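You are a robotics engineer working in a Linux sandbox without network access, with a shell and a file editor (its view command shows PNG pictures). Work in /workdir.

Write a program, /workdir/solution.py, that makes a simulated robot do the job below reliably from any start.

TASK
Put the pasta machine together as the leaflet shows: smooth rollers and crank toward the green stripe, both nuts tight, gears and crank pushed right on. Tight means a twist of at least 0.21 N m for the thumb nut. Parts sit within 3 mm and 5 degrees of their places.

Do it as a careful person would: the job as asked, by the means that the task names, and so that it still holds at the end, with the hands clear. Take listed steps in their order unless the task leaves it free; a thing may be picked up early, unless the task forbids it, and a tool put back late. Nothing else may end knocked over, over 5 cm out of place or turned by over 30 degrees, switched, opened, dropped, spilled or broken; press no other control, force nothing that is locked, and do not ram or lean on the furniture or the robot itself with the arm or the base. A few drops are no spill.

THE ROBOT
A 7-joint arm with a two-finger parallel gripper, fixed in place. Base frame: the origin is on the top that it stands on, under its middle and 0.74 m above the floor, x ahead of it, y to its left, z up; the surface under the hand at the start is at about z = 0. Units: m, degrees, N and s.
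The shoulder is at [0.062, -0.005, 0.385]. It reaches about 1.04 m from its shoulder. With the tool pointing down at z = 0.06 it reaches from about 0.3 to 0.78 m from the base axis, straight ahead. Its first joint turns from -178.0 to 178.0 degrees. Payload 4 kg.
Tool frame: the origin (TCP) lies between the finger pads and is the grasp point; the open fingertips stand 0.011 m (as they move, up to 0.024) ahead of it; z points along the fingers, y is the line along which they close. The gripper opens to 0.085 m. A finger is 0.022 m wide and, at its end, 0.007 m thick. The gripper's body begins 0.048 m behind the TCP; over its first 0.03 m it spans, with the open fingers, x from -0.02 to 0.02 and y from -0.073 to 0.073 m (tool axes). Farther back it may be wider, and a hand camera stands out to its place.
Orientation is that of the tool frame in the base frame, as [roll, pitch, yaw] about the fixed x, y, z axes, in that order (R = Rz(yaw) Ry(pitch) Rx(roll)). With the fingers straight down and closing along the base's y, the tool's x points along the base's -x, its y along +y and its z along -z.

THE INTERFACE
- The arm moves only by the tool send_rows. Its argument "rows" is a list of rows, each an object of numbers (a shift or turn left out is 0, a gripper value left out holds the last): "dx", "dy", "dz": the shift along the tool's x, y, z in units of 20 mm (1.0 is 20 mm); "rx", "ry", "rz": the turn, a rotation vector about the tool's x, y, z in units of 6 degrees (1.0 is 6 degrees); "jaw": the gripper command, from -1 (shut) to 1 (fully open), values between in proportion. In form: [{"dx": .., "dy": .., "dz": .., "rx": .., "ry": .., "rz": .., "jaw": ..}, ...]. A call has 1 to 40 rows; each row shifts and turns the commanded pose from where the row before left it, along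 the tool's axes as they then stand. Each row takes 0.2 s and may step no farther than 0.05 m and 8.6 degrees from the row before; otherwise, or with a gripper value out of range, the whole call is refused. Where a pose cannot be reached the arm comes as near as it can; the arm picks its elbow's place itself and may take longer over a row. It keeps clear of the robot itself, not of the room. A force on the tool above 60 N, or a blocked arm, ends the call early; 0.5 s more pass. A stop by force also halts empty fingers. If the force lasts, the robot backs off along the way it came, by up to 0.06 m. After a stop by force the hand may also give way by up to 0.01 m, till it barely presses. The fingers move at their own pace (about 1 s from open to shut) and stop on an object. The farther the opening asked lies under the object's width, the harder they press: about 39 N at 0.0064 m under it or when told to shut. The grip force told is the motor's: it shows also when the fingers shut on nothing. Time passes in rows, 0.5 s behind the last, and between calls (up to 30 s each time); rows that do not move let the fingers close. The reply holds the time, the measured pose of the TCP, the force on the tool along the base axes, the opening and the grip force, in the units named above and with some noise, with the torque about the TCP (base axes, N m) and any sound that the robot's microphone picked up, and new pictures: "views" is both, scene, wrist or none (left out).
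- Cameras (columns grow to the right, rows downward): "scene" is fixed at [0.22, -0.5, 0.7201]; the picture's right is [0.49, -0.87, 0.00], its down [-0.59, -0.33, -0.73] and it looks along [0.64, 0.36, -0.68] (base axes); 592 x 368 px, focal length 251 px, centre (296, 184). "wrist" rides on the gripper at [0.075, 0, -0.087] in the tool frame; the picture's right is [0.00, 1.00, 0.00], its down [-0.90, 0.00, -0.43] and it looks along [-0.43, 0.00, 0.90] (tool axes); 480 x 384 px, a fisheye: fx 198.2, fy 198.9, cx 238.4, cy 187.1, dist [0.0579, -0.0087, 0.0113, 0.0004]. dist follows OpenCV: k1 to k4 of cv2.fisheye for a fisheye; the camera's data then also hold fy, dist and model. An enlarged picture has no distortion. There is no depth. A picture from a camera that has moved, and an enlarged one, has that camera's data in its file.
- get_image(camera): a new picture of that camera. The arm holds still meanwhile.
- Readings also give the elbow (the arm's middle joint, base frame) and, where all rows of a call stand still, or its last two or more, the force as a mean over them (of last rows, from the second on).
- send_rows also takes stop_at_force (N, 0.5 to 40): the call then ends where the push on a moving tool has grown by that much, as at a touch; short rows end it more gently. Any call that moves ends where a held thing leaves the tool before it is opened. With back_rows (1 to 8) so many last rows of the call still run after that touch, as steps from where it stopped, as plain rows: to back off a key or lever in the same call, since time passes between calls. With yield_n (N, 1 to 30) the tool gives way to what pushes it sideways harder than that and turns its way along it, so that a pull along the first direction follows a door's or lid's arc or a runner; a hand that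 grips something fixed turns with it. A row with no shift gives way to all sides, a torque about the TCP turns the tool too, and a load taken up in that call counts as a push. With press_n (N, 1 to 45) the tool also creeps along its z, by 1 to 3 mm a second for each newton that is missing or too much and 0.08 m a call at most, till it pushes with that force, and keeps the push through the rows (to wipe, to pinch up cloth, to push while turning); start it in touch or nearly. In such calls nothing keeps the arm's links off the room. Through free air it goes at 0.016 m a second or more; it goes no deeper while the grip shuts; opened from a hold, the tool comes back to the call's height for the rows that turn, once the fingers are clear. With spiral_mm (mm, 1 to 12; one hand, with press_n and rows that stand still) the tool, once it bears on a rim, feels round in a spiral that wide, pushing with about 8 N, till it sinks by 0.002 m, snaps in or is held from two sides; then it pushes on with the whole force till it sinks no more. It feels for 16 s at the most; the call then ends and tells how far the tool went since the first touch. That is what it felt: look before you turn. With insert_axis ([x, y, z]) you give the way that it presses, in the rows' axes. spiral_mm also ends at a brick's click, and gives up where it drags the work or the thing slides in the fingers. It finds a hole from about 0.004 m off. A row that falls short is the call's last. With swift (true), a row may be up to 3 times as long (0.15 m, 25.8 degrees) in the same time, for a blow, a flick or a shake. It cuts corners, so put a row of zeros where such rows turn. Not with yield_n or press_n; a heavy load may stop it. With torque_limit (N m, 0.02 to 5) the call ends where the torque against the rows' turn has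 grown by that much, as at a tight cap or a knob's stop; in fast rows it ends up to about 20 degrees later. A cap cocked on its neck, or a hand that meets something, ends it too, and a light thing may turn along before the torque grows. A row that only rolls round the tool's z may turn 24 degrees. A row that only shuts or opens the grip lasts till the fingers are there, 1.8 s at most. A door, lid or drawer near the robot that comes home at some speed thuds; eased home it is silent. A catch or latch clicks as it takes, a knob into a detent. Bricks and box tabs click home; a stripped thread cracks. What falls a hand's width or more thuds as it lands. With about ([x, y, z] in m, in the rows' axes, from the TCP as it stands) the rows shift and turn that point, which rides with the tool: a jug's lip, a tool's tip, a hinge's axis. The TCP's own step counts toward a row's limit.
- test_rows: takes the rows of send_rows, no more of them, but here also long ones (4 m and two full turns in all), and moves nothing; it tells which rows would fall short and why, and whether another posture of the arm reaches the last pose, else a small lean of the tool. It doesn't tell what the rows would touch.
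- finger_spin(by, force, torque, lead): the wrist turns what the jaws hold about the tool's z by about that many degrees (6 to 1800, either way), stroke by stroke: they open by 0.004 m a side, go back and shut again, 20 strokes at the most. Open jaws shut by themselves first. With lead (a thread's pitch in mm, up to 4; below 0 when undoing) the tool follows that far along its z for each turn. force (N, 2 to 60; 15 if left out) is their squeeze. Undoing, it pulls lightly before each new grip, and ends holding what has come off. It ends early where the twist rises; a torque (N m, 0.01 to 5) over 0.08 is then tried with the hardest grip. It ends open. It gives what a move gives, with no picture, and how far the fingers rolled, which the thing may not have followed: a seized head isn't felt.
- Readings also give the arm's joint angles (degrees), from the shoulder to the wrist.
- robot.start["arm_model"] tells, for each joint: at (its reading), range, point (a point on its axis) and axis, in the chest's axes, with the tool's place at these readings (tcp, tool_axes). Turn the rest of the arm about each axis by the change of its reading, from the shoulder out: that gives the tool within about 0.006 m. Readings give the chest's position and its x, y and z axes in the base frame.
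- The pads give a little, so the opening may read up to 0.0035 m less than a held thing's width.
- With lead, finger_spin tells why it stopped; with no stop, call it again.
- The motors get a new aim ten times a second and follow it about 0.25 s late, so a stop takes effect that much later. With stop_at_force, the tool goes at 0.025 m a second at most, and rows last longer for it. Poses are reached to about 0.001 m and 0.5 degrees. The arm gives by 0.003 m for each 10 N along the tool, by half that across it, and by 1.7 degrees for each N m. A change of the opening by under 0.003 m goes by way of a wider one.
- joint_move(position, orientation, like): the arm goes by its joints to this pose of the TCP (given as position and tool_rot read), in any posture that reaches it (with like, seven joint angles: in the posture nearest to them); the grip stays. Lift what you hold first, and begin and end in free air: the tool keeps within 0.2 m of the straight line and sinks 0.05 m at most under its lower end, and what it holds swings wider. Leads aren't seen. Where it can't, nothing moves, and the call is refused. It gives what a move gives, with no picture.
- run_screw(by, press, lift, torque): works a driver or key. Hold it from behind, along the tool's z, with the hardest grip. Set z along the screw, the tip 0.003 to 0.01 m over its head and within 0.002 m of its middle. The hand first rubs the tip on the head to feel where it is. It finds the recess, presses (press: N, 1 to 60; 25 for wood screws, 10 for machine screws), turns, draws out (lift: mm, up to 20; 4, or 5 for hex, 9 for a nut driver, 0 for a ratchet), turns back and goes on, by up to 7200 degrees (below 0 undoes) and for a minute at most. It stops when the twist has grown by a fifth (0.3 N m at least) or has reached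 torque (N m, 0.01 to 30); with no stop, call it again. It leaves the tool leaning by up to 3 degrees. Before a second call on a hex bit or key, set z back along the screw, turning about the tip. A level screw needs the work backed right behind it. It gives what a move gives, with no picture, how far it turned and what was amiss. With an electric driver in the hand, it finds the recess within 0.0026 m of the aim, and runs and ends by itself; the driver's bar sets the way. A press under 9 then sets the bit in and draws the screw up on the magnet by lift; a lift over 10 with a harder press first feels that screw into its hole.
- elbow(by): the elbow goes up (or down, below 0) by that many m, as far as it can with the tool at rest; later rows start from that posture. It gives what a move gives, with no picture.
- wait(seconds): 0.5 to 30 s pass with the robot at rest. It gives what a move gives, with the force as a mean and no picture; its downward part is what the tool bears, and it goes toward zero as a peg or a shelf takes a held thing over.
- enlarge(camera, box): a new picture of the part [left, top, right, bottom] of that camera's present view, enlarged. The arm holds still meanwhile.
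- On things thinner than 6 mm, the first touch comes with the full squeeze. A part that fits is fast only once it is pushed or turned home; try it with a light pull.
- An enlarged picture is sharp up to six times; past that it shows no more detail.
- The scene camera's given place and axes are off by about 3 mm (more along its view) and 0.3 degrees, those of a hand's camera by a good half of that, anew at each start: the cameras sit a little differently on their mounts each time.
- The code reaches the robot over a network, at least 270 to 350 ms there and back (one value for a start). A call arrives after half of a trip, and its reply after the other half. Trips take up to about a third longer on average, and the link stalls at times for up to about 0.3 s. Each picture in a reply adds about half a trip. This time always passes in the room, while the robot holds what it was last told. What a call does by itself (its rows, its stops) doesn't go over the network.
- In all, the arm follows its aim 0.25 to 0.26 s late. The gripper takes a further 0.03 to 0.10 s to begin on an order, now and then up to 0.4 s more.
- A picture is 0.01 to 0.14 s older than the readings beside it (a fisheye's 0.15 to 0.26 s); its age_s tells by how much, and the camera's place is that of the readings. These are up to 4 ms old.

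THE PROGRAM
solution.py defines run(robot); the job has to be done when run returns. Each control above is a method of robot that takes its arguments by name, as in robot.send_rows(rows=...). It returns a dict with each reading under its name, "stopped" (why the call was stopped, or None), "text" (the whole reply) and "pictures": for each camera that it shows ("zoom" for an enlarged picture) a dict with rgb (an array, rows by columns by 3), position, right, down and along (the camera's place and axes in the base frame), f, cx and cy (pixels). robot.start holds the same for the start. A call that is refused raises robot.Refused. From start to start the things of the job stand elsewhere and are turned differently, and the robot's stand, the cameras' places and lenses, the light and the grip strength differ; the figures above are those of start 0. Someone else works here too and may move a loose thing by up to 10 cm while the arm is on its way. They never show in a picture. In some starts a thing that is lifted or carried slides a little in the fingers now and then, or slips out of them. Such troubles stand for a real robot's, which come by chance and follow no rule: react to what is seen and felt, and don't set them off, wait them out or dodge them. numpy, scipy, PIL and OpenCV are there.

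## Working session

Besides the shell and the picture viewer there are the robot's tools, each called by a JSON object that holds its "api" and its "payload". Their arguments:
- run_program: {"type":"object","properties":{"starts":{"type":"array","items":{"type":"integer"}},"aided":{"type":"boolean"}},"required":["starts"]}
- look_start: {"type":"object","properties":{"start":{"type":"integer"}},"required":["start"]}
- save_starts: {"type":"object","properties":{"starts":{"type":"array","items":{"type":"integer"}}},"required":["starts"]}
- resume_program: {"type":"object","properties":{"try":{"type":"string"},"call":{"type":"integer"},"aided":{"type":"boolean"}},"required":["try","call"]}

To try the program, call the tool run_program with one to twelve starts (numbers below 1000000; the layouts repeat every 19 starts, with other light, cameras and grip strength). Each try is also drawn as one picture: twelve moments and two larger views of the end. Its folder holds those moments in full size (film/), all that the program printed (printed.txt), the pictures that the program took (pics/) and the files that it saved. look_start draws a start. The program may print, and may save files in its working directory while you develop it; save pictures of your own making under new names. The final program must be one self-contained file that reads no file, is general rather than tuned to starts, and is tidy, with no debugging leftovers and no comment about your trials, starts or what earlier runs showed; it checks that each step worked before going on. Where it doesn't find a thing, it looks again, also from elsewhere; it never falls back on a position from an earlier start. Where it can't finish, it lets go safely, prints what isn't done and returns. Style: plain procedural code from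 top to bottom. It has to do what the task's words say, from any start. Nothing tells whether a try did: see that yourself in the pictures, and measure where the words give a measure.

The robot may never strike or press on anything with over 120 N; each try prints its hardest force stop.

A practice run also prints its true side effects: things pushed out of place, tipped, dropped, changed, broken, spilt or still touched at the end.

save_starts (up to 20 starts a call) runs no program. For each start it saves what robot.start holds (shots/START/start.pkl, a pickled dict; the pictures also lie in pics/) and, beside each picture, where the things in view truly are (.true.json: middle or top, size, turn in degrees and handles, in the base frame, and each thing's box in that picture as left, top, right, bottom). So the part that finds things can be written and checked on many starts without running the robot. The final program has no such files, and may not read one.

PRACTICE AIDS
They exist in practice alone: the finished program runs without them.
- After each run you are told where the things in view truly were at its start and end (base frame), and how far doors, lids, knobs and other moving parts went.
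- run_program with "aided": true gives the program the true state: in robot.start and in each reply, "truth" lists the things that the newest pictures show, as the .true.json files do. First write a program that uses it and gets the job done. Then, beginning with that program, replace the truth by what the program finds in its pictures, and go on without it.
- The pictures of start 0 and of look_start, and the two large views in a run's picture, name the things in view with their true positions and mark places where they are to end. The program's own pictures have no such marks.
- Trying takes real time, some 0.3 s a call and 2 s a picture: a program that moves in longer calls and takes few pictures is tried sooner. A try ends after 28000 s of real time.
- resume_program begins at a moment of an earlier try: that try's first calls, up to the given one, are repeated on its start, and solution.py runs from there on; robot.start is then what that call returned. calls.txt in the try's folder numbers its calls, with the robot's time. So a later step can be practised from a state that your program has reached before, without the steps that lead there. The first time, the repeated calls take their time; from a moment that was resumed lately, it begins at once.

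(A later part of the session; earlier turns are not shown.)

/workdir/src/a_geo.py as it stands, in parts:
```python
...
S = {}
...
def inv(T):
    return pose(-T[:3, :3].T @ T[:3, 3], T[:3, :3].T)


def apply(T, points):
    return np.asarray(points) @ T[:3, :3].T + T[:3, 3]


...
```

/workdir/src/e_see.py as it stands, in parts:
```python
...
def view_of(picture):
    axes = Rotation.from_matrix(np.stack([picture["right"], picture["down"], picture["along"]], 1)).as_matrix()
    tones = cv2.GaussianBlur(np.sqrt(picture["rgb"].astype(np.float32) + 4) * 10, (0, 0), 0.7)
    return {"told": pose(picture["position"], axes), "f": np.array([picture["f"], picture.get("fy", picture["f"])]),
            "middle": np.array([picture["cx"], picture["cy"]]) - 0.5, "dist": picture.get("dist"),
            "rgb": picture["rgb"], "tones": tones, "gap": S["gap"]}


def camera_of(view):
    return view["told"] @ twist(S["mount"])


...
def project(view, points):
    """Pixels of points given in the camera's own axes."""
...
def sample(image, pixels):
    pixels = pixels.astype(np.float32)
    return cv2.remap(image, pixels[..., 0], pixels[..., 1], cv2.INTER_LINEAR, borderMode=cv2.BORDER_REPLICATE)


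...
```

```bash
cd /workdir && cat src/e_see.py src/f_machine.py src/dbg.py e4.py mont.py
```

```text
# ---------------------------------------------------------------- pictures, and fitting shapes to their edges

def view_of(picture):
    axes = Rotation.from_matrix(np.stack([picture["right"], picture["down"], picture["along"]], 1)).as_matrix()
    tones = cv2.GaussianBlur(np.sqrt(picture["rgb"].astype(np.float32) + 4) * 10, (0, 0), 0.7)
    return {"told": pose(picture["position"], axes), "f": np.array([picture["f"], picture.get("fy", picture["f"])]),
            "middle": np.array([picture["cx"], picture["cy"]]) - 0.5, "dist": picture.get("dist"),
            "rgb": picture["rgb"], "tones": tones, "gap": S["gap"]}


def camera_of(view):
    return view["told"] @ twist(S["mount"])


def tool_of(view):
    return view["told"] @ inv(CAMERA)


def project(view, points):
    """Pixels of points given in the camera's own axes."""
    if view["dist"] is None:
        return view["f"] * points[..., :2] / np.maximum(points[..., 2:], 1e-3) + view["middle"]
    off = np.linalg.norm(points[..., :2], axis=-1, keepdims=True) + 1e-9
    angle = np.arctan2(off, points[..., 2:])
    bent = angle * (1 + sum(k * angle ** (2 * i + 2) for i, k in enumerate(view["dist"])))
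    return view["f"] * points[..., :2] * bent / off + view["middle"]


def inside(view, pixels, border=3):
    height, width = view["rgb"].shape[:2]
    return np.all((pixels > border) & (pixels < np.array([width, height]) - 1 - border), axis=-1)


def sample(image, pixels):
    pixels = pixels.astype(np.float32)
    return cv2.remap(image, pixels[..., 0], pixels[..., 1], cv2.INTER_LINEAR, borderMode=cv2.BORDER_REPLICATE)


def photograph(points, name="zoom"):
    """An enlarged picture from the hand's camera that takes in the given points."""
    pixels = project(S["lens"], apply(inv(S["tool"] @ CAMERA), points))
    low, high = np.clip(pixels.min(0), 20, [400, 320]), np.clip(pixels.max(0), 60, [460, 364])
    middle, half = (low + high) / 2, np.maximum((high - low) / 2 + 4, [38, 30])
    frame = np.clip(np.r_[middle - half, middle + half], 0, [480, 384, 480, 384])
    picture = S["robot"].enlarge(camera="wrist", box=[int(v) for v in frame])["pictures"]["zoom"]
    keep(name, picture)
    return view_of(picture)


def corners_of(shape, T, margin=0.0):
    boxes = np.array(shape["boxes"]) + np.array([[-margin], [margin]])
    pick = np.indices((2, 2, 2)).reshape(3, -1).T
    return apply(T, boxes[:, pick, np.arange(3)].reshape(-1, 3))


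def outline(shape, eye, step):
    """Points along a shape's edges as seen from the eye, and the edges' directions there."""
    lines = list(shape["lines"])
    for a, b, radius in shape["rods"]:
        axis = unit(b - a)
        out = eye - a - axis * ((eye - a) @ axis)
        sine = radius / max(np.linalg.norm(out), radius * 1.01)
        for side in (-1, 1):
            offset = radius * (unit(out) * sine + side * np.cross(axis, unit(out)) * np.sqrt(1 - sine**2))
            lines.append((a + offset, b + offset))
    points, directions = [], []
    for a, b in lines:
        n = max(1, int(np.linalg.norm(b - a) / step))
        points.append(a + np.outer((np.arange(n) + 0.5) / n, b - a))
        directions.append(np.tile(unit(b - a), (n, 1)))
    for middle, axis, radius in shape["rings"]:
        u, v = across(axis)
        angles = np.linspace(0, 2 * np.pi, max(24, int(9 * radius / step)), endpoint=False)
        points.append(middle + radius * (np.outer(np.cos(angles), u) + np.outer(np.sin(angles), v)))
        directions.append(np.outer(-np.sin(angles), u) + np.outer(np.cos(angles), v))
    return np.vstack(points), np.vstack(directions)


def hidden(points, eye, solids, shrink=0.0003):
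    result = np.zeros(len(points), bool)
    for normals, offsets in solids:
        rate = (eye - points) @ normals.T
        t = (offsets - shrink - points @ normals.T) / np.where(np.abs(rate) < 1e-12, 1e-12, rate)
        enter, leave = np.where(rate < 0, t, 0).max(1), np.where(rate >= 0, t, 1).min(1)
        result |= np.maximum(enter, 0) < np.minimum(leave, 1)
    return result


def behind_hand(view, points):
    to_tool = inv(tool_of(view))
    solids = [box_solid(b) for b in finger_boxes(view["gap"]) + [box((-20, 20), (-70, 70), (-90, -48))]]
    return hidden(apply(to_tool, points), apply(to_tool, camera_of(view)[:3, 3]), solids, -0.001)


def visible_edges(shape, T, view, others=(), step=0.002):
    """The points of a shape's edges that a view shows, in the shape's axes, with their directions."""
    eye = camera_of(view)[:3, 3]
    points, directions = outline(shape, apply(inv(T), eye), step)
    world = apply(T, points)
    seen = inside(view, project(view, apply(inv(camera_of(view)), world)))
    seen &= ~hidden(points, apply(inv(T), eye), shape["solids"]) & ~behind_hand(view, world)
    for other in others:
        back = inv(other["pose"])
        seen &= ~hidden(apply(back, world), apply(back, eye), SHAPES[other["kind"]]["solids"])
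    return points[seen], directions[seen]


def pixels_and_normals(view, T, points, directions):
    to_camera = inv(camera_of(view)) @ T
    pixels = project(view, apply(to_camera, points))
    along = unit(project(view, apply(to_camera, points + directions * 1e-4)) - pixels)
    return pixels, along[:, ::-1] * [1, -1]


def nearest_edges(view, pixels, normals, reach):
    """For each pixel, how far along its normal the likeliest edge lies, and how strong that is."""
    steps = np.arange(-np.ceil(reach) - 1.5, np.ceil(reach) + 1.6, 0.5)
    line = pixels[:, None] + steps[:, None] * normals[:, None]
    along = normals[:, None, ::-1] * [1, -1]
    profile = sum(sample(view["tones"], line + k * along) for k in (-1.5, 0, 1.5)) / 3
    slope = np.linalg.norm(profile[:, 2:] - profile[:, :-2], axis=2)
    before, here, after, steps = slope[:, :-2], slope[:, 1:-1], slope[:, 2:], steps[2:-2]
    score = np.where((here >= before) & (here >= after), np.sqrt(here) * np.exp(-(steps / reach) ** 2), 0)
    at = np.arange(len(score)), score.argmax(1)
    bend = np.minimum(before[at] - 2 * here[at] + after[at], -1e-6)
    return steps[at[1]] + 0.25 * np.clip((before[at] - after[at]) / bend, -1, 1), np.where(score[at] > 0, here[at], 0)


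ON_TABLE = np.eye(6)[[0, 1, 5]]


def fit(shape, T, views, free=ON_TABLE, others=(), reaches=(8, 5, 3, 2, 2), calibrate=False):
    """Move a shape along the free twists till its edges lie on those in the views.

    Returns the pose and the share of its edges that were found.
    """
    spread = np.where(np.abs(free[:, :3]).max(1) > 0.5, 0.01, 0.15)
    if calibrate:
        spread = np.r_[spread, [0.0015] * 3, [0.003] * 3]
    gone = np.r_[np.zeros(len(free)), S["mount"] if calibrate else []]
    share = 0.0
    for reach in reaches:
        slopes, misses, strengths = [], [], []
        for view in views:
            points, directions = visible_edges(shape, T, view, others)
            if len(points) < 4:
                continue
            pixels, normals = pixels_and_normals(view, T, points, directions)
            miss, strength = nearest_edges(view, pixels, normals, reach)
            to_camera = inv(camera_of(view)) @ T
            moved = [to_camera @ twist(way * 1e-5) for way in free]
            if calibrate:
                moved += [twist(-way * 1e-5) @ to_camera for way in np.eye(6)]
            slopes.append(np.stack([((project(view, apply(M, points)) - pixels) * normals).sum(1) / 1e-5 for M in moved], 1))
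            misses.append(miss)
            strengths.append(strength)
        if not slopes:
            return T, 0.0
        J, miss, strength = np.vstack(slopes), np.concatenate(misses), np.concatenate(strengths)
        x = np.zeros(len(spread))
        for _ in range(6):
            weight = np.clip((strength - 2) / 8, 0, 1) / (1 + ((miss - J @ x) / (reach / 4)) ** 2) / (reach / 2) ** 2
            x = np.linalg.solve(J.T @ (J * weight[:, None]) + np.diag(spread**-2.0), J.T @ (weight * miss) - gone / spread**2)
        gone = gone + x
        T = T @ twist(x[:len(free)] @ free)
        if calibrate:
            S["mount"] = gone[-6:]
        share = np.mean((np.abs(miss - J @ x) < 1.3) & (strength > 4))
    return T, share


def look_from(target, distance, lowest=0.0, heading_near=None, slant=25):
    """A clear, reachable tool pose whose camera looks down on the target, best one first."""
    world = obstacles()
    toward_robot = np.degrees(np.arctan2(SHOULDER[1] - target[1], SHOULDER[0] - target[0]))
    now = joints_for(S["tool"], 12)
    options = []
    for lean in (0, 12, -12, 24, -24, 36):
        outward = turn(Z, toward_robot) @ turn(Y, lean) @ turn(Z, -toward_robot)
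        for back in sorted({0, lean / 2, lean}, key=abs):
            if abs(back) > slant:
                continue
            eye = target + apply(turn(Z, toward_robot) @ turn(Y, back), Z * distance)
            for yaw in range(0, 360, 15):
                T = outward @ turn(Z, yaw) @ DOWN
                T[:3, 3] = eye - T[:3, :3] @ CAMERA[:3, 3]
                sight = unit(apply(inv(T @ CAMERA), target))
                q = joints_for(T)
                if q is None or T[2, 3] < lowest or abs(sight[0]) > 0.35 or not -0.5 < sight[1] < -0.15:
                    continue
                if heading_near is None:
                    swing = abs(q[6] - (0 if now is None else now[6])) / 12
                else:
                    swing = abs((heading(T) - heading_near + 180) % 360 - 180) / 2
                options.append((abs(lean) / 2 + abs(back) + swing, T))
    for cost, T in sorted(options, key=lambda option: option[0]):
        if clearance(moving_boxes(T, S["gap"]), world) > 0.022:
            return T
    return None


# ---------------------------------------------------------------- finding the machine's base

def green_stripes(view, camera):
    """Poses that the base would have for each green strip in a view, the likeliest first."""
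    x, y = np.meshgrid(np.arange(0.15, 0.95, 0.002), np.arange(-0.65, 0.65, 0.002))
    points = apply(inv(camera), np.stack([x, y, np.full_like(x, 0.01)], -1))
    pixels = project(view, points)
    top = sample(view["rgb"], pixels).astype(np.float32) + 8
    seen = inside(view, pixels) & (points[..., 2] > 0.1)
    green = np.log(top[..., 1] / np.maximum(top[..., 0], top[..., 2])) * seen
    mask = cv2.morphologyEx((green > 0.08).astype(np.uint8), cv2.MORPH_CLOSE, np.ones((15, 15), np.uint8))
    count, labels = cv2.connectedComponents(mask)
    found = []
    for label in range(1, count):
        spots = np.c_[x[labels == label], y[labels == label]]
        if len(spots) < 40:
            continue
        sizes, axes = np.linalg.eigh(np.cov(spots.T))
        width, length = np.sqrt(12 * np.abs(sizes))
        if width > 0.035 or not 0.07 < length < 0.16:
            continue
        sides = []
        for flip in (0, 180):
            T = flat(*spots.mean(0), np.degrees(np.arctan2(axes[1, 1], axes[0, 1])) + flip) @ shift(y=0.068)
            plate = apply(T, [(a, b, 0.01) for a in np.linspace(-0.06, 0.06, 7) for b in np.linspace(-0.04, 0.04, 7)])
            sides.append((np.median(sample(view["rgb"], project(view, apply(inv(camera), plate))[None])[..., 0]), flip, T))
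        found.append((abs(length - 0.12), min(sides)[2]))
    return [T for error, T in sorted(found, key=lambda item: item[0])]


def slide_to_edges(shape, T, views, ranges, free=ON_TABLE, others=(), blur=2.0):
    """Try a grid of small moves and return the pose whose edges lie on the most contrast."""
    grid = np.stack(np.meshgrid(*ranges, indexing="ij"), -1).reshape(-1, len(ranges))
    ways = grid @ free
    spins = Rotation.from_rotvec(ways[:, 3:]).as_matrix()
    score = np.zeros(len(grid))
    for view in views:
        points, directions = visible_edges(shape, T, view, others, 0.003)
        if len(points) < 4:
            continue
        every = max(1, len(points) // 200)
        points, directions = points[::every], directions[::every]
        normals = pixels_and_normals(view, T, points, directions)[1]
        moved = np.einsum("gij,nj->gni", spins, points) + ways[:, None, :3]
        pixels = project(view, apply(inv(camera_of(view)) @ T, moved))
        doubled = np.stack([normals[:, 0] ** 2 - normals[:, 1] ** 2, 2 * normals[:, 0] * normals[:, 1]], 1)
        score += (sample(cv2.GaussianBlur(edge_field(view["tones"]), (0, 0), blur), pixels) * doubled).sum(2).mean(1)
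    return T @ twist(ways[score.argmax()])


def edge_field(tones):
    """Each pixel's edge as a vector at twice the angle of its normal; strong edges all count alike."""
    gx, gy = cv2.Sobel(tones, cv2.CV_32F, 1, 0) / 8, cv2.Sobel(tones, cv2.CV_32F, 0, 1) / 8
    xx, yy, xy = (gx * gx).sum(2), (gy * gy).sum(2), (gx * gy).sum(2)
    return np.stack([xx - yy, 2 * xy], -1) / (xx + yy + 25)[..., None]


def span(half, step):
    return np.arange(-round(half / step), round(half / step) + 1) * step


def find_base():
    """Find the base by its stripe, then fit it and the camera's mounting to views from all round."""
    shape = SHAPES["base"]
    follow([lifted(S["tool"], max(0.41 - S["tool"][2, 3], 0))])
    for spot in ((0.5, 0), (0.45, 0.3), (0.45, -0.3), (0.65, 0)):
        T = look_from(np.r_[spot, 0], 0.48, 0.38)
        if T is None or not swing_to(T):
            continue
        wide = S["robot"].get_image(camera="wrist")["pictures"]["wrist"]
        keep("wide", wide)
        guesses = green_stripes(view_of(wide), camera_of(view_of(wide)))
        scene = view_of(S["robot"].start["pictures"]["scene"])
        for guess in (guesses[:2] + green_stripes(scene, scene["told"])[:1]):
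            T = look_from(guess[:3, 3], 0.44, 0.33)
            if T is None:
                continue
            travel(T)
            view = photograph(corners_of(shape, guess, 0.03), "base")
            guess = (green_stripes(view, camera_of(view)) + [guess])[0]
            guess = slide_to_edges(shape, guess, [view], (span(0.012, 0.002), span(0.008, 0.002), span(0.07, 0.014)))
            guess, share = fit(shape, guess, [view])
            log("base guess", fmt(guess), share)
            if share > 0.5:
                return guess
    raise Trouble("the base with its green stripe was not found")


def calibrate(guess):
    shape = SHAPES["base"]
    views = []
    start = heading(S["tool"]) - S["joints"][6]
    order = (-140, -50, 45, 135) if S["joints"][6] < 0 else (135, 45, -50, -140)
    for swing, height in zip(order, (0.34, 0.34, 0.34, 0.34)):
        T = look_from(guess[:3, 3], height, 0.22, start + swing)
        if T is None:
            continue
        travel(T)
        send([{"dz": 0.0}] * 2)
        views.append(photograph(apply(guess, [(x, y, 0.01) for x in (-0.11, 0.11) for y in (-0.08, 0.08)]), "cal"))
        for side in (-1, 1):
            views.append(photograph(apply(guess, [(0.08 * side, 0, 0.165)]), "caltip"))
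    T, share = fit(shape, guess, views, reaches=(16, 10, 6, 4, 3, 2, 2), calibrate=True)
    log("cal", fmt(T), share, S["mount"][:3] * 1000, np.degrees(S["mount"][3:]))
    return T


import pickle
DBG = {"pics": {}, "n": 0}
np.set_printoptions(precision=4, suppress=True, linewidth=200)
def log(*a):
    with open("log.txt", "a") as f:
        print(*a, file=f)
def fmt(T):
    return "(%.1f %.1f %.1f | %.2f %.2f %.2f)" % (*(T[:3, 3] * 1000), *Rotation.from_matrix(T[:3, :3]).as_euler("xyz", degrees=True))
def trace(reply):
    T = inv(S["machine"]) @ S["tool"] if "machine" in S else S["tool"]
    F = S["force"] @ S["machine"][:3, :3] if "machine" in S else S["force"]
    known = ("time_s", "position", "tool_rot", "contact_force", "wrist_torque", "finger_gap", "grasp_force", "joint angles", "elbow", "chest")
    extra = [l for l in reply["text"].split("\n") if not l.startswith(known)]
    log("   t%.1f" % reply["time_s"], fmt(T @ DOWN), "F", np.round(F, 1), "M", reply["wrist_torque"], "g%.1f/%.0f" % (S["gap"] * 1000, reply["grasp_force"]), "q", np.round(S["joints"]).astype(int), reply["stopped"] or "", *extra)
def keep(name, pic, **more):
    DBG["n"] += 1
    DBG["pics"]["%03d_%s" % (DBG["n"], name)] = dict(pic, tool=S["tool"], gap=S["gap"], **more)
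def dump():
    pickle.dump(DBG["pics"], open("pics.pkl", "wb"))
def run(robot):
    S.update(robot=robot, parts=[], held=None, mount=np.zeros(6)); note(robot.start)
    S["lens"]=view_of(robot.start["pictures"]["wrist"])
    try:
        g=find_base()
        S["parts"].append({"kind":"base","pose":g})
        S["parts"].append({"kind":"leaflet","pose":g@shift(y=0.19)})
        M=calibrate(g); S["machine"]=M
        spots=[(x,-0.16) for x in (-0.42,-0.14,0.14,0.42)]+[(x,0.12) for x in (0.42,0.14,-0.14,-0.42)]
        for x,y in spots:
            c=apply(M,(x,y,0)); out=np.hypot(c[0]-0.06,c[1])
            aim=c.copy()
            if out<0.3: aim[:2]=SHOULDER[:2]+(c[:2]-SHOULDER[:2])*0.3/out
            T=look_from(aim,0.42,0.3)
            if T is None: log('no view',x,y); continue
            travel(T)
            photograph(apply(M,[(x+a,y+b,0) for a in (-0.17,0,0.17) for b in (-0.17,0,0.17) if a*b==0]),"survey")
    except Trouble as e:
        log("TROUBLE",e); print(e)
    DBG["pics"]["info"]={"mount":S["mount"],"machine":S.get("machine"),"truth":robot.start.get("truth")}
    dump()
import pickle,sys,cv2,numpy as np,glob,fnmatch
run=sorted(glob.glob('runs/%s*'%sys.argv[1]))[-1]
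P=pickle.load(open(run+'/pics.pkl','rb'))
cols=int(sys.argv[2]); sc=float(sys.argv[3])
names=[n for pat in sys.argv[4:] for n in P if fnmatch.fnmatch(n,pat)]
ims=[]
for n in names:
    im=cv2.resize(P[n]['rgb'][:,:,::-1],(int(480*sc),int(480*sc)),interpolation=cv2.INTER_CUBIC if sc>1 else cv2.INTER_AREA); cv2.putText(im,n,(5,15),0,0.5,(0,255,255),1); ims.append(im)
while len(ims)%cols: ims.append(np.zeros_like(ims[0]))
cv2.imwrite('tmp/a.png',np.vstack([np.hstack(ims[j:j+cols]) for j in range(0,len(ims),cols)]))
```

```bash
cd /workdir && ls runs/007_start2 runs/007_start2/pics | head -60; python3 mont.py 007_start2 4 0.8 '*wide' '*base' '*survey'; cat runs/007_start2/log.txt | cut -c1-200 | head -40; cat runs/007_start2/pics/*zoom.json | head -30
```

```text
runs/007_start2:
calls.txt
film
film.png
log.txt
pics
pics.pkl
printed.txt
solution.py

runs/007_start2/pics:
000_scene.json
000_scene.png
000_wrist.json
000_wrist.png
004_wrist.json
004_wrist.png
006_zoom.json
006_zoom.png
010_zoom.json
010_zoom.png
011_zoom.json
011_zoom.png
012_zoom.json
012_zoom.png
018_zoom.json
018_zoom.png
019_zoom.json
019_zoom.png
020_zoom.json
020_zoom.png
024_zoom.json
024_zoom.png
025_zoom.json
025_zoom.png
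026_zoom.json
026_zoom.png
032_zoom.json
032_zoom.png
033_zoom.json
033_zoom.png
034_zoom.json
034_zoom.png
037_zoom.json
037_zoom.png
041_zoom.json
041_zoom.png
044_zoom.json
044_zoom.png
046_zoom.json
046_zoom.png
051_zoom.json
051_zoom.png
053_zoom.json
053_zoom.png
056_zoom.json
056_zoom.png
058_zoom.json
058_zoom.png
   t0.0 (484.1 12.1 309.6 | 0.00 -0.10 -0.00) F [-0.3 -0.4 -0.3] M [-0.02, -0.02, 0.03] g85.1/0 q [-42  41 -73  98  41  73 140] 
   t1.4 (483.5 12.0 410.0 | 0.10 -0.20 -0.00) F [0.6 1.2 0.4] M [-0.03, 0.02, -0.02] g85.1/0 q [-43  35 -78  85  34  87 146]  joints allow a turn about the tool's z of: [350.0, -50.0]
   t9.8 (424.9 0.0 393.1 | 0.00 0.20 180.00) F [-0.4  0.1  0.4] M [-0.01, -0.03, -0.01] g85.1/0 q [ 0  9  0 99  0 72  0] 
   t12.6 (468.4 77.2 351.7 | 0.10 -0.10 -165.20) F [ 0.2 -0.9  0.6] M [-0.01, 0.0, 0.0] g85.1/0 q [ 7 18 -5 96  2 67  2]  mean force: [0.21, 0.55, -0.2] joints allow a turn about the tool's z of: [190
base guess (543.5 97.7 0.0 | 0.00 0.00 45.15) 0.7742316784869976
   t18.7 (607.7 60.8 253.6 | -0.10 0.30 -29.90) F [0.4 0.5 0.8] M [-0.01, -0.03, 0.02] g85.1/0 q [-11  45 -33  76  25  67 126]  mean force: [0.09, -0.02, -0.51] joints allow a turn about the tool's z 
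   t20.0 (607.6 60.8 253.7 | -0.10 0.20 -29.90) F [-0.2 -1.  -0.4] M [0.0, 0.01, -0.01] g85.1/0 q [-11  45 -33  76  25  67 126]  mean force: [0.0, 0.15, 0.06] joints allow a turn about the tool's z of
   t24.3 (607.9 60.5 254.2 | 0.00 0.20 -29.80) F [0.6 0.  0.3] M [-0.01, 0.01, -0.01] g85.1/0 q [  5  40  -2  77   1  63 143] 
   t30.4 (505.7 33.7 253.0 | 0.10 -0.20 -119.90) F [-0.3  0.7  0.6] M [0.03, 0.01, 0.0] g85.1/0 q [ 18  29  21 100 -12  53  67]  mean force: [0.1, 0.04, 0.1] joints allow a turn about the tool's z of:
   t31.7 (505.7 33.7 252.9 | 0.00 -0.20 -119.90) F [-0.1  0.1  0.5] M [0.01, -0.02, -0.01] g85.1/0 q [ 18  29  21 100 -12  53  67]  mean force: [-0.01, 0.08, -0.06] joints allow a turn about the tool'
   t38.4 (491.3 150.0 252.8 | -0.30 0.10 134.90) F [ 0.   0.6 -0.5] M [-0.01, -0.01, -0.01] g85.1/0 q [ 50  35  48  99 -30  59 -36]  mean force: [-0.55, -0.47, 0.14] joints allow a turn about the tool
   t39.7 (491.3 150.0 252.9 | -0.30 0.10 135.00) F [ 0.1 -0.9 -0.2] M [-0.03, 0.0, 0.03] g85.1/0 q [ 50  35  48  99 -30  59 -36]  mean force: [0.02, -0.09, -0.24] joints allow a turn about the tool's 
   t45.0 (491.0 149.9 252.9 | 0.00 0.10 135.00) F [-0.6  0.  -0.1] M [-0.02, -0.01, -0.01] g85.1/0 q [ 20  29   1  98   0  53 -64] 
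   t49.9 (596.8 151.1 252.6 | -0.30 -0.30 45.00) F [-0.2  0.4 -0.5] M [0.02, 0.01, 0.05] g85.1/0 q [  29   42   25   77  -18   65 -137]  mean force: [0.04, 0.02, 0.02] joints allow a turn about the to
   t51.2 (596.7 151.1 252.8 | -0.30 -0.30 45.10) F [ 0.2  0.1 -0.1] M [0.01, 0.05, 0.02] g85.1/0 q [  29   42   25   77  -18   65 -137]  mean force: [-0.04, -0.29, -0.12] joints allow a turn about the
cal (544.3 98.3 0.0 | 0.00 0.00 45.19) 0.6569743798291988 [-0.0171 -0.807   0.0432] [0.0162 0.0218 0.0194]
   t59.1 (-384.0 -224.6 333.3 | 0.30 0.10 -60.29) F [-0.9  0.4 -0.1] M [-0.01, -0.02, 0.0] g85.1/0 q [ -17   33   43   82  -23   74 -134]  mean force: [-0.31, -0.06, -0.04] joints allow a turn about t
   t62.6 (-384.5 -224.8 332.9 | 0.10 0.10 -60.49) F [0.  0.  0.4] M [0.0, 0.0, 0.01] g85.1/0 q [ -40   29    3   81   -2   70 -152] 
   t66.2 (-74.6 -196.5 335.3 | -0.00 -0.30 -30.09) F [-0.3 -0.3 -1.2] M [-0.01, 0.02, 0.03] g85.1/0 q [ -12   40   -6   62    4   78 -158]  mean force: [-0.12, 0.22, 0.25] joints allow a turn about th
   t72.5 (158.9 -86.7 331.9 | 0.30 -0.30 74.91) F [ 0.4  0.3 -0.7] M [0.03, 0.01, 0.0] g85.1/0 q [ 10  62 -19  20  16 100 -76]  mean force: [-0.04, 0.24, -0.1] joints allow a turn about the tool's z o
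   t77.2 (326.9 -86.3 303.0 | -7.70 22.80 133.31) F [ 0.2 -0.2 -1.3] M [0.0, -0.01, -0.01] g85.1/0 q [ 16  67 -26  19  27  72 -24]  mean force: [0.3, 0.56, 0.07] joints allow a turn about the tool's z
   t80.3 (326.7 -86.4 302.6 | -7.60 22.60 133.31) F [ 0.7 -0.7  0. ] M [-0.01, -0.01, 0.02] g85.1/0 q [ 19  66  -2  19   2  71 -20] 
   t83.6 (330.8 162.9 317.8 | -4.00 11.60 149.41) F [-0.1 -0.1 -0.5] M [0.01, 0.0, 0.02] g85.1/0 q [ 36  62  -3  20   3  85 -22]  mean force: [-0.37, -0.14, -0.12] joints allow a turn about the tool's
   t87.8 (74.9 155.8 333.0 | -0.30 -0.00 149.91) F [0.4 0.5 0. ] M [0.02, -0.01, -0.03] g85.1/0 q [ 28  29  -5  81   2  70 -18]  mean force: [-0.46, -0.26, -0.35] joints allow a turn about the tool's 
   t91.9 (-191.7 174.4 333.1 | 0.30 -0.20 134.71) F [0.4 0.4 0.6] M [-0.02, -0.04, 0.0] g85.1/0 q [ 19  -4  -1 125   0  59 -21]  mean force: [-0.51, -0.36, -0.15] joints allow a turn about the tool's 
   t96.0 (-409.0 46.2 332.8 | -0.20 0.10 75.21) F [-0.6 -0.6  0.2] M [0.02, 0.01, 0.0] g85.1/0 q [-12  -8  30 128   4  59 -21]  mean force: [-0.62, -0.23, 0.11] joints allow a turn about the tool's z 
{"position": [0.5409, 0.0956, 0.4389], "right": [0.2571, -0.9664, 0.0012], "down": [-0.8722, -0.2314, 0.4309], "along": [-0.4162, -0.1119, -0.9024], "f": 403.8, "cx": 252.0, "cy": 471.5, "age_s": 0.165}{"position": [0.543, 0.098, 0.3408], "right": [0.4978, 0.8674, -0.0011], "down": [0.7847, -0.4498, 0.4264], "along": [0.3694, -0.2131, -0.9045], "f": 463.4, "cx": 234.5, "cy": 500.7, "age_s": 0.167}{"position": [0.543, 0.098, 0.3409], "right": [0.4977, 0.8674, -0.0011], "down": [0.7847, -0.4498, 0.4265], "along": [0.3694, -0.2131, -0.9045], "f": 825.0, "cx": 703.0, "cy": 795.0, "age_s": 0.187}{"position": [0.543, 0.098, 0.3409], "right": [0.4977, 0.8674, -0.0011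], "down": [0.7847, -0.4498, 0.4265], "along": [0.3695, -0.2131, -0.9044], "f": 957.3, "cx": -225.3, "cy": 584.8, "age_s": 0.167}{"position": [0.5429, 0.0987, 0.3398], "right": [0.8674, -0.4975, 0.0008], "down": [-0.4486, -0.7817, 0.4334], "along": [-0.2149, -0.3763, -0.9012], "f": 446.7, "cx": 231.4, "cy": 509.2, "age_s": 0.174}{"position": [0.5429, 0.0987, 0.3398], "right": [0.8674, -0.4975, 0.0009], "down": [-0.4486, -0.7816, 0.4334], "along": [-0.2149, -0.3763, -0.9012], "f": 1215.9, "cx": 376.9, "cy": 285.4, "age_s": 0.187}{"position": [0.5429, 0.0987, 0.3398], "right": [0.8674, -0.4975, 0.0008], "down": [-0.4486, -0.7816, 0.4334], "along": [-0.215, -0.3763, -0.9012], "f": 887.2, "cx": 85.0, "cy": 1058.8, "age_s": 0.17}{"position": [0.544, 0.0967, 0.3398], "right": [-0.7065, -0.7077, -0.0052], "down": [-0.6408, 0.6367, 0.4288], "along": [-0.3001, 0.3064, -0.9033], "f": 536.7, "cx": 241.1, "cy": 517.1, "age_s": 0.179}{"position": [0.544, 0.0967, 0.3398], "right": [-0.7065, -0.7077, -0.0052], "down": [-0.6408, 0.6367, 0.4288], "along": [-0.3001, 0.3064, -0.9033], "f": 882.3, "cx": -239.3, "cy": 685.4, "age_s": 0.183}{"position": [0.544, 0.0967, 0.3398], "right": [-0.7065, -0.7077, -0.0052], "down": [-0.6408, 0.6367, 0.4288], "along": [-0.3001, 0.3064, -0.9033], "f": 882.3, "cx": 717.9, "cy": 685.2, "age_s": 0.189}{"position": [0.5431, 0.0976, 0.3396], "right": [-0.7096, 0.7046, -0.0051], "down": [0.6329, 0.6405, 0.4348], "along": [0.3096, 0.3053, -0.9005], "f": 527.0, "cx": 239.5, "cy": 538.6, "age_s": 0.164}{"position": [0.5431, 0.0975, 0.3396], "right": [-0.7096, 0.7046, -0.0051], "down": [0.6329, 0.6406, 0.4347], "along": [0.3096, 0.3053, -0.9005], "f": 936.8, "cx": 242.4, "cy": 1090.5, "age_s": 0.18}{"position": [0.5431, 0.0975, 0.3396], "right": [-0.7096, 0.7046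, -0.0051], "down": [0.6329, 0.6406, 0.4348], "along": [0.3096, 0.3053, -0.9005], "f": 1229.1, "cx": 242.4, "cy": 272.0, "age_s": 0.183}{"position": [0.3608, -0.3134, 0.4202], "right": [0.2581, 0.9661, 0.0047], "down": [0.8722, -0.2351, 0.4291], "along": [0.4156, -0.1066, -0.9033], "f": 482.2, "cx": 255.2, "cy": 521.2, "age_s": 0.172}{"position": [0.558, -0.1131, 0.4216], "right": [-0.2614, 0.9652, -0.0009], "down": [0.8689, 0.2357, 0.4353], "along": [0.4204, 0.113, -0.9002], "f": 487.6, "cx": 236.0, "cy": 529.1, "age_s": 0.176}{"position": [0.7562, 0.0844, 0.4185], "right": [-0.8647, -0.5023, 0.0054], "down": [-0.4502, 0.7797, 0.4351], "along": [-0.2229, 0.3738, -0.9003], "f": 430.3, "cx": 241.3, "cy": 502.7, "age_s": 0.166}{"position": [0.8713, 0.2565, 0.4116], "right": [0.0272, -0.9918, -0.1243], "down": [-0.9986, -0.0329, 0.0434], "along": [-0.0471, 0.123, -0.9913], "f": 707.9, "cx": 190.9, "cy": 425.5, "age_s": 0.169}{"position": [0.7178, 0.4557, 0.4178], "right": [0.267, -0.9613, -0.0682], "down": [-0.9312, -0.2755, 0.2388], "along": [-0.2483, -0.0002, -0.9687], "f": 541.8, "cx": 212.1, "cy": 468.6, "age_s": 0.179}{"position": [0.5594, 0.2802, 0.4198], "right": [0.2622, -0.965, -0.0047], "down": [-0.8705, -0.2387, 0.4303], "along": [-0.4164, -0.1087, -0.9027], "f": 487.0, "cx": 232.4, "cy": 524.4, "age_s": 0.189}{"position": [0.3611, 0.0851, 0.4198], "right": [0.0007, -1.0, 0.0052], "down": [-0.9008, 0.0016, 0.4343], "along": [-0.4343, -0.005, -0.9008], "f": 600.1, "cx": 245.5, "cy": 568.3, "age_s": 0.183}{"position": [0.2605, -0.2247, 0.4199], "right": [-0.8662, -0.4998, -0.0035], "down": [-0.4529, 0.782, 0.4282], "along": [-0.2113, 0.3725, -0.9037], "f": 556.4, "cx": 192.4, "cy": 349.8, "age_s": 0.182}
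```

View /workdir/tmp/a.png

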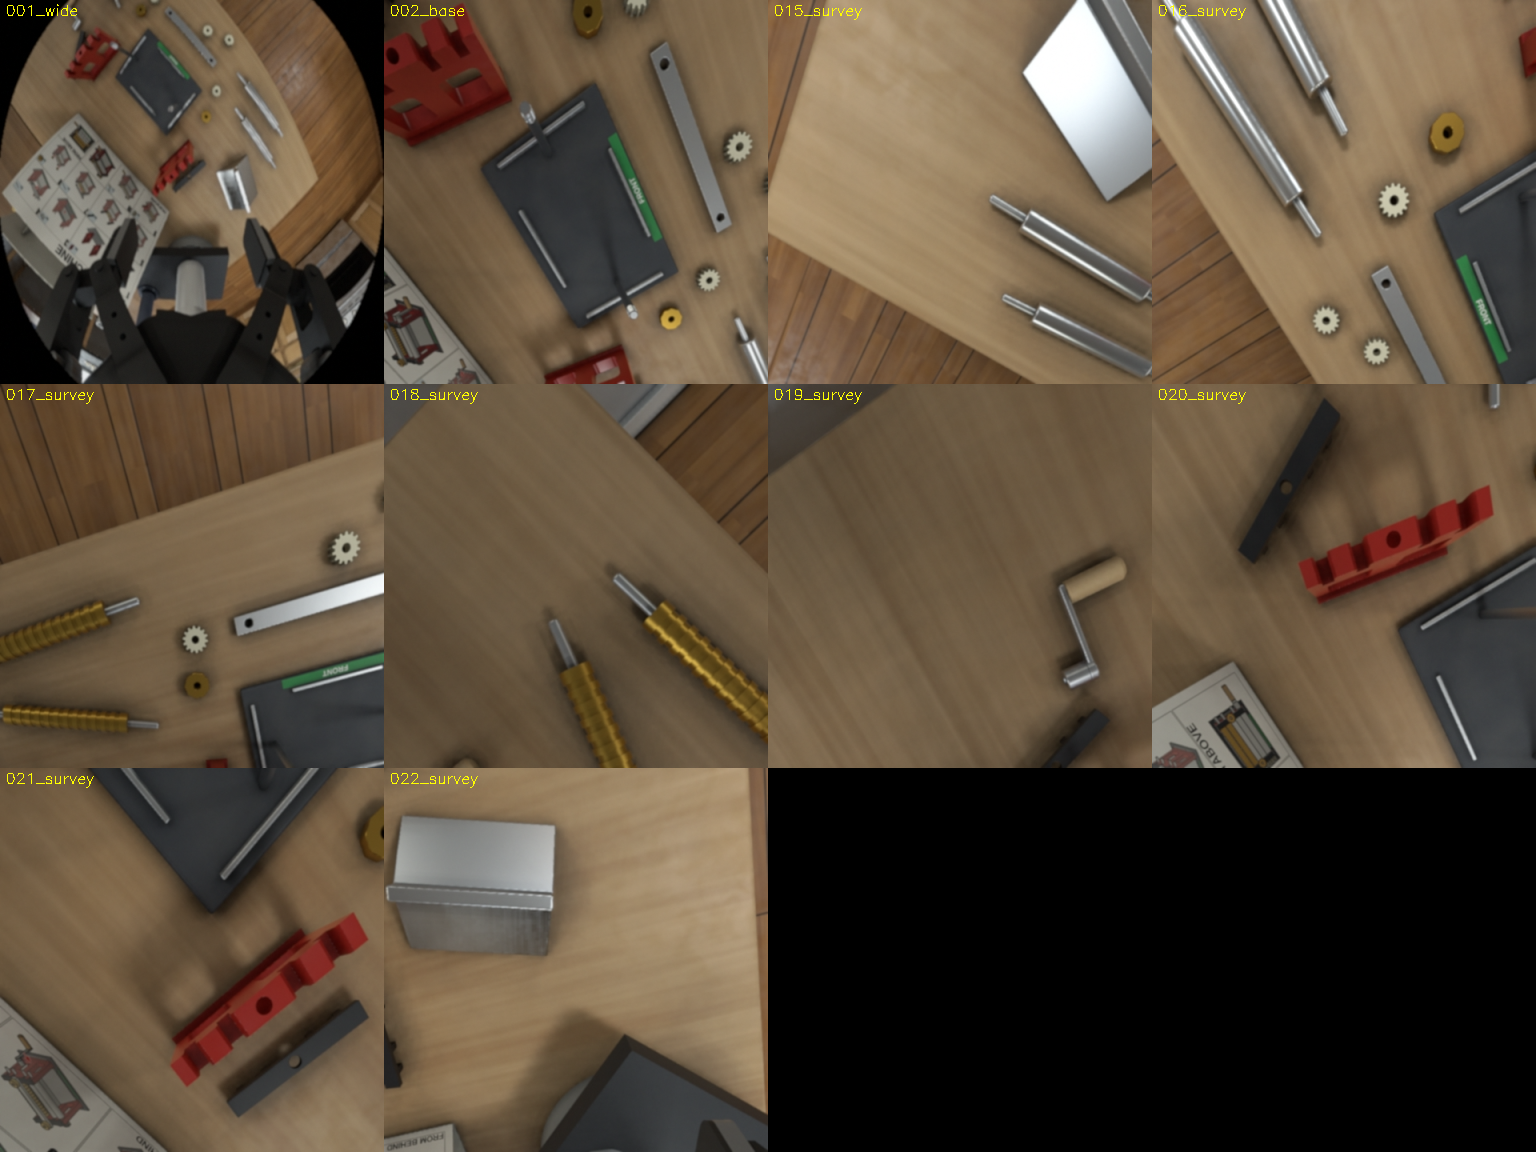

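View /workdir/start0/pics/000_scene.png

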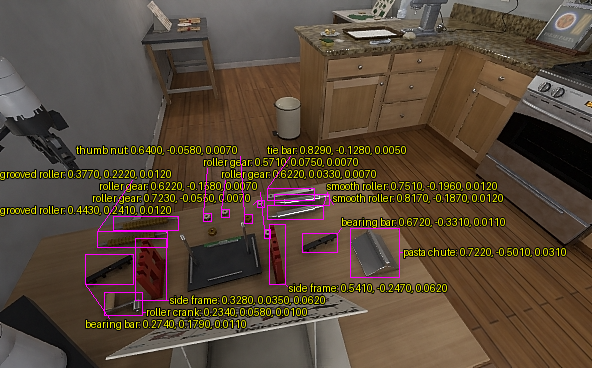

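```bash
cd /workdir && grep -i enlarge runs/007_start2/calls.txt | cut -c1-200; python3 - <<'E'
import pickle
P=pickle.load(open('runs/007_start2/pics.pkl','rb'))
for n,p in P.items():
    if 'rgb' in p: print(n,p['rgb'].shape,p['f'],p['cx'],p['cy'],p.get('fy'),p.get('dist'))
print(P['info']['truth'])
E
```

```text
5 13.0 s enlarge
8 20.4 s enlarge
9 21.0 s enlarge
10 21.6 s enlarge
14 32.1 s enlarge
15 32.7 s enlarge
16 33.3 s enlarge
19 40.2 s enlarge
20 40.9 s enlarge
21 41.5 s enlarge
25 51.7 s enlarge
26 52.2 s enlarge
27 52.8 s enlarge
29 59.5 s enlarge
32 66.6 s enlarge
34 72.9 s enlarge
36 77.6 s enlarge
39 84.0 s enlarge
41 88.2 s enlarge
43 92.3 s enlarge
45 96.3 s enlarge
001_wide (384, 480, 3) 198.2 238.4 187.1 198.9 [ 0.0579 -0.0087  0.0113  0.0004]
002_base (480, 480, 3) 403.8 252.0 471.5 None None
003_cal (480, 480, 3) 463.4 234.5 500.7 None None
004_caltip (480, 480, 3) 825.0 703.0 795.0 None None
005_caltip (480, 480, 3) 957.3 -225.3 584.8 None None
006_cal (480, 480, 3) 446.7 231.4 509.2 None None
007_caltip (480, 480, 3) 1215.9 376.9 285.4 None None
008_caltip (480, 480, 3) 887.2 85.0 1058.8 None None
009_cal (480, 480, 3) 536.7 241.1 517.1 None None
010_caltip (480, 480, 3) 882.3 -239.3 685.4 None None
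011_caltip (480, 480, 3) 882.3 717.9 685.2 None None
012_cal (480, 480, 3) 527.0 239.5 538.6 None None
013_caltip (480, 480, 3) 936.8 242.4 1090.5 None None
014_caltip (480, 480, 3) 1229.1 242.4 272.0 None None
015_survey (480, 480, 3) 482.2 255.2 521.2 None None
016_survey (480, 480, 3) 487.6 236.0 529.1 None None
017_survey (480, 480, 3) 430.3 241.3 502.7 None None
018_survey (480, 480, 3) 707.9 190.9 425.5 None None
019_survey (480, 480, 3) 541.8 212.1 468.6 None None
020_survey (480, 480, 3) 487.0 232.4 524.4 None None
021_survey (480, 480, 3) 600.1 245.5 568.3 None None
022_survey (480, 480, 3) 556.4 192.4 349.8 None None
[{'name': 'side frame', 'centre': [0.354, 0.046, 0.062], 'size': [0.028, 0.124, 0.124], 'yaw': 38.0, 'tilt': 0, 'foot_top_z': [0.0, 0.124]}, {'name': 'bearing bar', 'centre': [0.311, 0.005, 0.011], 'size': [0.016, 0.124, 0.023], 'yaw': 38.0, 'tilt': 0, 'foot_top_z': [0.0, 0.023]}, {'name': 'side frame', 'centre': [0.612, 0.26, 0.062], 'size': [0.028, 0.124, 0.124], 'yaw': 34.0, 'tilt': 0, 'foot_top_z': [0.0, 0.124]}, {'name': 'bearing bar', 'centre': [0.641, 0.349, 0.011], 'size': [0.016, 0.124, 0.023], 'yaw': 67.0, 'tilt': 0, 'foot_top_z': [0.0, 0.023]}, {'name': 'pasta chute', 'centre': [0.286, -0.161, 0.031], 'size': [0.128, 0.11, 0.062], 'yaw': -153.0, 'tilt': 0, 'foot_top_z': [0.0, 0.062]}, {'name': 'smooth roller', 'centre': [0.494, -0.214, 0.012], 'size': [0.024, 0.024, 0.216], 'yaw': -40.0, 'tilt': 90, 'foot_top_z': [-0.002, 0.026]}, {'name': 'roller gear', 'centre': [0.518, -0.073, 0.007], 'size': [0.024, 0.024, 0.014], 'yaw': 50.0, 'tilt': 0, 'foot_top_z': [0.0, 0.014]}, {'name': 'smooth roller', 'centre': [0.409, -0.208, 0.012], 'size': [0.024, 0.024, 0.216], 'yaw': -43.0, 'tilt': 90, 'foot_top_z': [-0.002, 0.026]}, {'name': 'roller gear',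 'centre': [0.638, -0.107, 0.007], 'size': [0.024, 0.024, 0.014], 'yaw': 55.0, 'tilt': 0, 'foot_top_z': [0.0, 0.014]}, {'name': 'grooved roller', 'centre': [0.885, 0.175, 0.012], 'size': [0.024, 0.024, 0.216], 'yaw': -43.0, 'tilt': 90, 'foot_top_z': [-0.002, 0.026]}, {'name': 'roller gear', 'centre': [0.656, -0.047, 0.007], 'size': [0.024, 0.024, 0.014], 'yaw': 53.0, 'tilt': 0, 'foot_top_z': [0.0, 0.014]}, {'name': 'grooved roller', 'centre': [0.83, 0.25, 0.012], 'size': [0.024, 0.024, 0.216], 'yaw': -64.0, 'tilt': 90, 'foot_top_z': [-0.002, 0.026]}, {'name': 'roller gear', 'centre': [0.742, 0.099, 0.007], 'size': [0.024, 0.024, 0.014], 'yaw': -104.0, 'tilt': 0, 'foot_top_z': [0.0, 0.014]}, {'name': 'tie bar', 'centre': [0.645, -0.001, 0.005], 'size': [0.188, 0.018, 0.01], 'yaw': 45.0, 'tilt': 0, 'foot_top_z': [0.0, 0.01]}, {'name': 'roller crank', 'centre': [0.769, 0.357, 0.01], 'size': [0.09, 0.02, 0.078], 'yaw': 41.0, 'tilt': 90, 'foot_top_z': [0.0, 0.02]}, {'name': 'thumb nut', 'centre': [0.458, -0.045, 0.007], 'size': [0.028, 0.028, 0.014], 'yaw': 60.0, 'tilt': 0, 'foot_top_z': [0.0, 0.014]}]
```

```bash
cd /workdir && tail -5 runs/007_start13/log.txt | cut -c1-400; ls runs/007_start13/film; python3 - <<'E'
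import cv2,glob,numpy as np
f=sorted(glob.glob('runs/007_start13/film/*'))
ims=[cv2.imread(x) for x in f[-3:]]
print([i.shape for i in ims])
import pickle
st=pickle.load(open('shots/13/start.pkl','rb'))
print(st.keys()); print(st['arm_model'])
E
```

```text
   t58.5 (455.4 -123.0 333.5 | -0.00 -0.10 58.50) F [ 0.7 -0.6 -0.2] M [-0.03, -0.02, 0.02] g85.3/0 q [ 67  -3 -36 123  -2  59 -43]  out of reach, approached as far as the arm can: row 9 (row 9: the arm would meet the robot's body; short by 0.006 m and 1.0 degrees) joints allow a turn about the tool's z of: [10.0, 0.0]
   t61.2 (454.9 -122.9 334.0 | -0.10 -0.20 58.40) F [ 0.9 -0.3 -0.4] M [0.0, -0.01, -0.04] g85.3/0 q [ 97  -3  -7 124  -1  59 -46] 
   t62.3 (455.9 -122.5 333.9 | -0.10 -0.20 58.40) F [-0.2  0.4  0.3] M [-0.01, 0.04, 0.0] g85.3/0 q [ 97  -3  -8 124  -1  59 -46]  out of reach, approached as far as the arm can: row 1 (row 1: the arm would meet the robot's body; short by 0.003 m and 1.0 degrees) joints allow a turn about the tool's z of: [10.0, 0.0]
   t64.1 (455.8 -122.5 333.9 | -0.10 -0.20 58.40) F [ 0.6  0.1 -0.2] M [0.02, -0.04, -0.02] g85.3/0 q [ 97  -3  -8 124  -1  59 -46]  mean force: [-0.02, 0.01, 0.09] joints allow a turn about the tool's z of: [10.0, 0.0]
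TROUBLE the hand did not get there
00_0s.png
01_5s.png
02_11s.png
03_20s.png
04_27s.png
05_33s.png
06_33s.png
07_39s.png
08_47s.png
09_55s.png
10_61s.png
11_64s.png
[(400, 640, 3), (400, 640, 3), (400, 640, 3)]
dict_keys(['stopped', 'text', 'time_s', 'position', 'tool_rot', 'contact_force', 'wrist_torque', 'finger_gap', 'grasp_force', 'joint angles', 'elbow', 'chest position', 'chest axes', 'pictures', 'arm_model'])
{'at': [-13.78, 29.02, -46.04, 100.19, 23.56, 60.9, 139.59], 'range': [[-175.0, 175.0], [-126.0, 126.0], [-175.0, 175.0], [2.0, 145.0], [-175.0, 175.0], [-117.0, 117.0], [-175.0, 175.0]], 'point': [[0.06, 0.0, -0.1283], [0.0587, -0.0052, 0.0], [0.1563, -0.0357, 0.184], [0.2526, -0.0548, 0.3702], [0.3885, 0.0685, 0.2711], [0.4589, 0.1286, 0.2196], [0.4588, 0.1288, 0.0521]], 'axis': [[0.0, 0.0, 1.0], [0.2381, 0.9712, 0.0], [-0.4712, 0.1155, -0.8744], [-0.4461, 0.824, 0.3492], [-0.6655, -0.5663, 0.4861], [-0.6481, 0.7616, 0.0], [-0.0002, -0.0002, 1.0]], 'slides': [False, False, False, False, False, False, False], 'tcp': [0.4588, 0.1288, -0.0899], 'tool_axes': [[-1.0, 0.0003, -0.0002], [0.0003, 1.0, 0.0002], [0.0002, 0.0002, -1.0]]}
```

View /workdir/runs/007_start13/film.png

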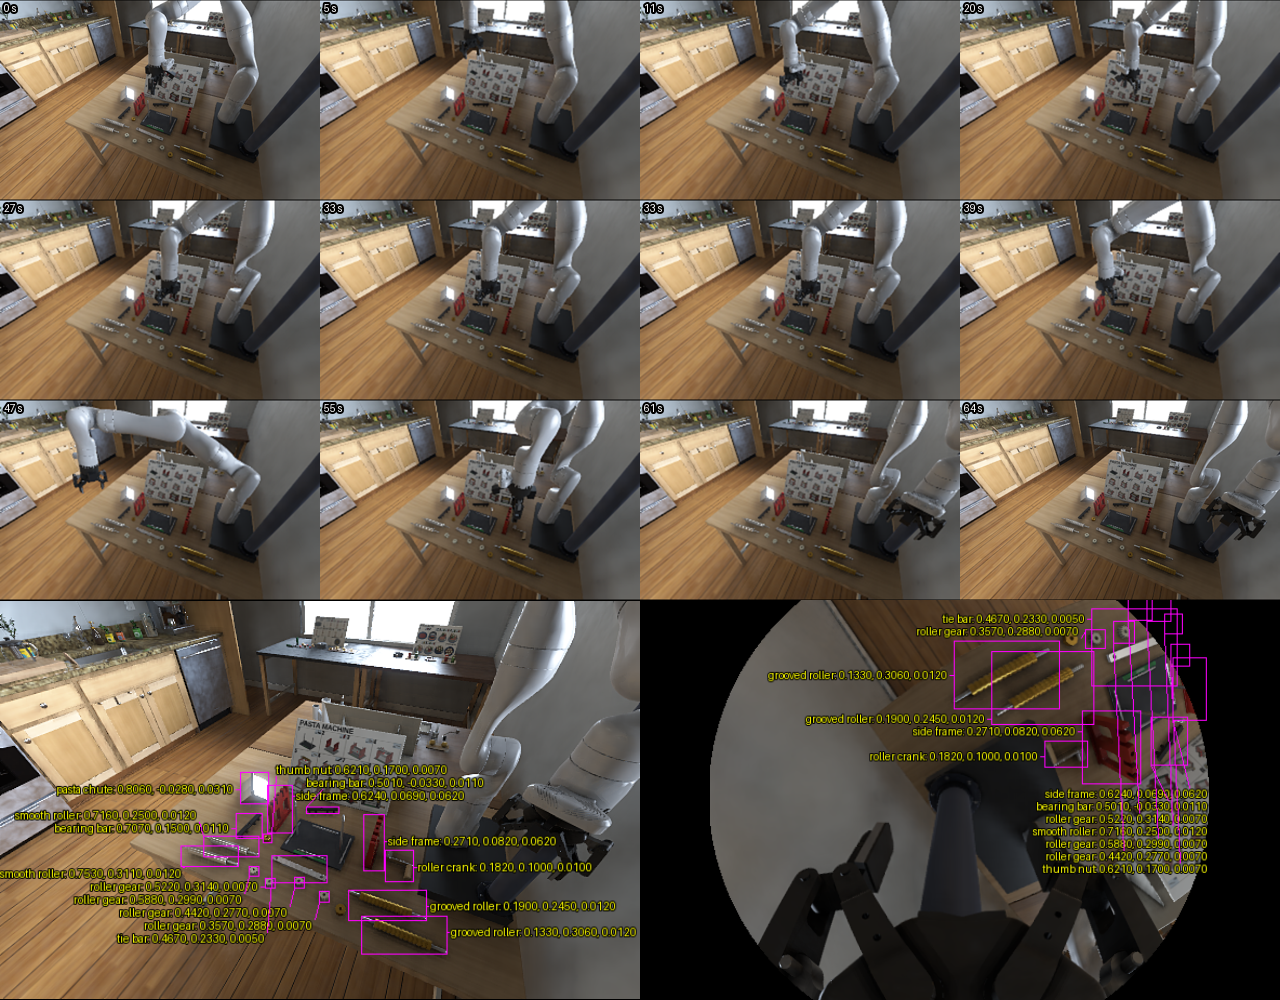

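```bash
cd /workdir && cat > lib.py <<'E'
import glob,pickle,sys,time
for f in sorted(glob.glob('/workdir/src/[a-z]_*.py'))+['/workdir/src/dbg.py']:
    exec(compile(open(f).read(),f,'exec'))
def log(*a): print(*a)
def load(prefix):
    run=sorted(glob.glob('/workdir/runs/%s*'%prefix))[-1]
    return pickle.load(open(run+'/pics.pkl','rb'))
def vw(p):
    S['gap']=p.get('gap',0.085); return view_of(p)
E
python3 - <<'E'
exec(open('lib.py').read())
S['mount']=np.zeros(6)
out=[]
for r in ('007_start2','007_start13','007_start6'):
    P=load(r); v=vw(P['001_wide'])
    x,y=np.meshgrid(np.arange(-0.25,0.25,0.001),np.arange(0.3,-0.3,-0.001))
    px=project(v,apply(inv(camera_of(v)),np.stack([x,y,x*0+0.1],-1)))
    im=np.clip(sample(v['rgb'],px)[:,:,::-1]*1.8,0,255).astype(np.uint8)
    for k in range(0,600,50):
        cv2.line(im,(k,0),(k,600),(0,255,0) if k==250 else (90,90,0),1); cv2.line(im,(0,k),(500,k),(0,255,0) if k==300 else (90,90,0),1)
    out.append(im)
cv2.imwrite('tmp/a.png',np.hstack(out))
E
```

```text
(no output)
```

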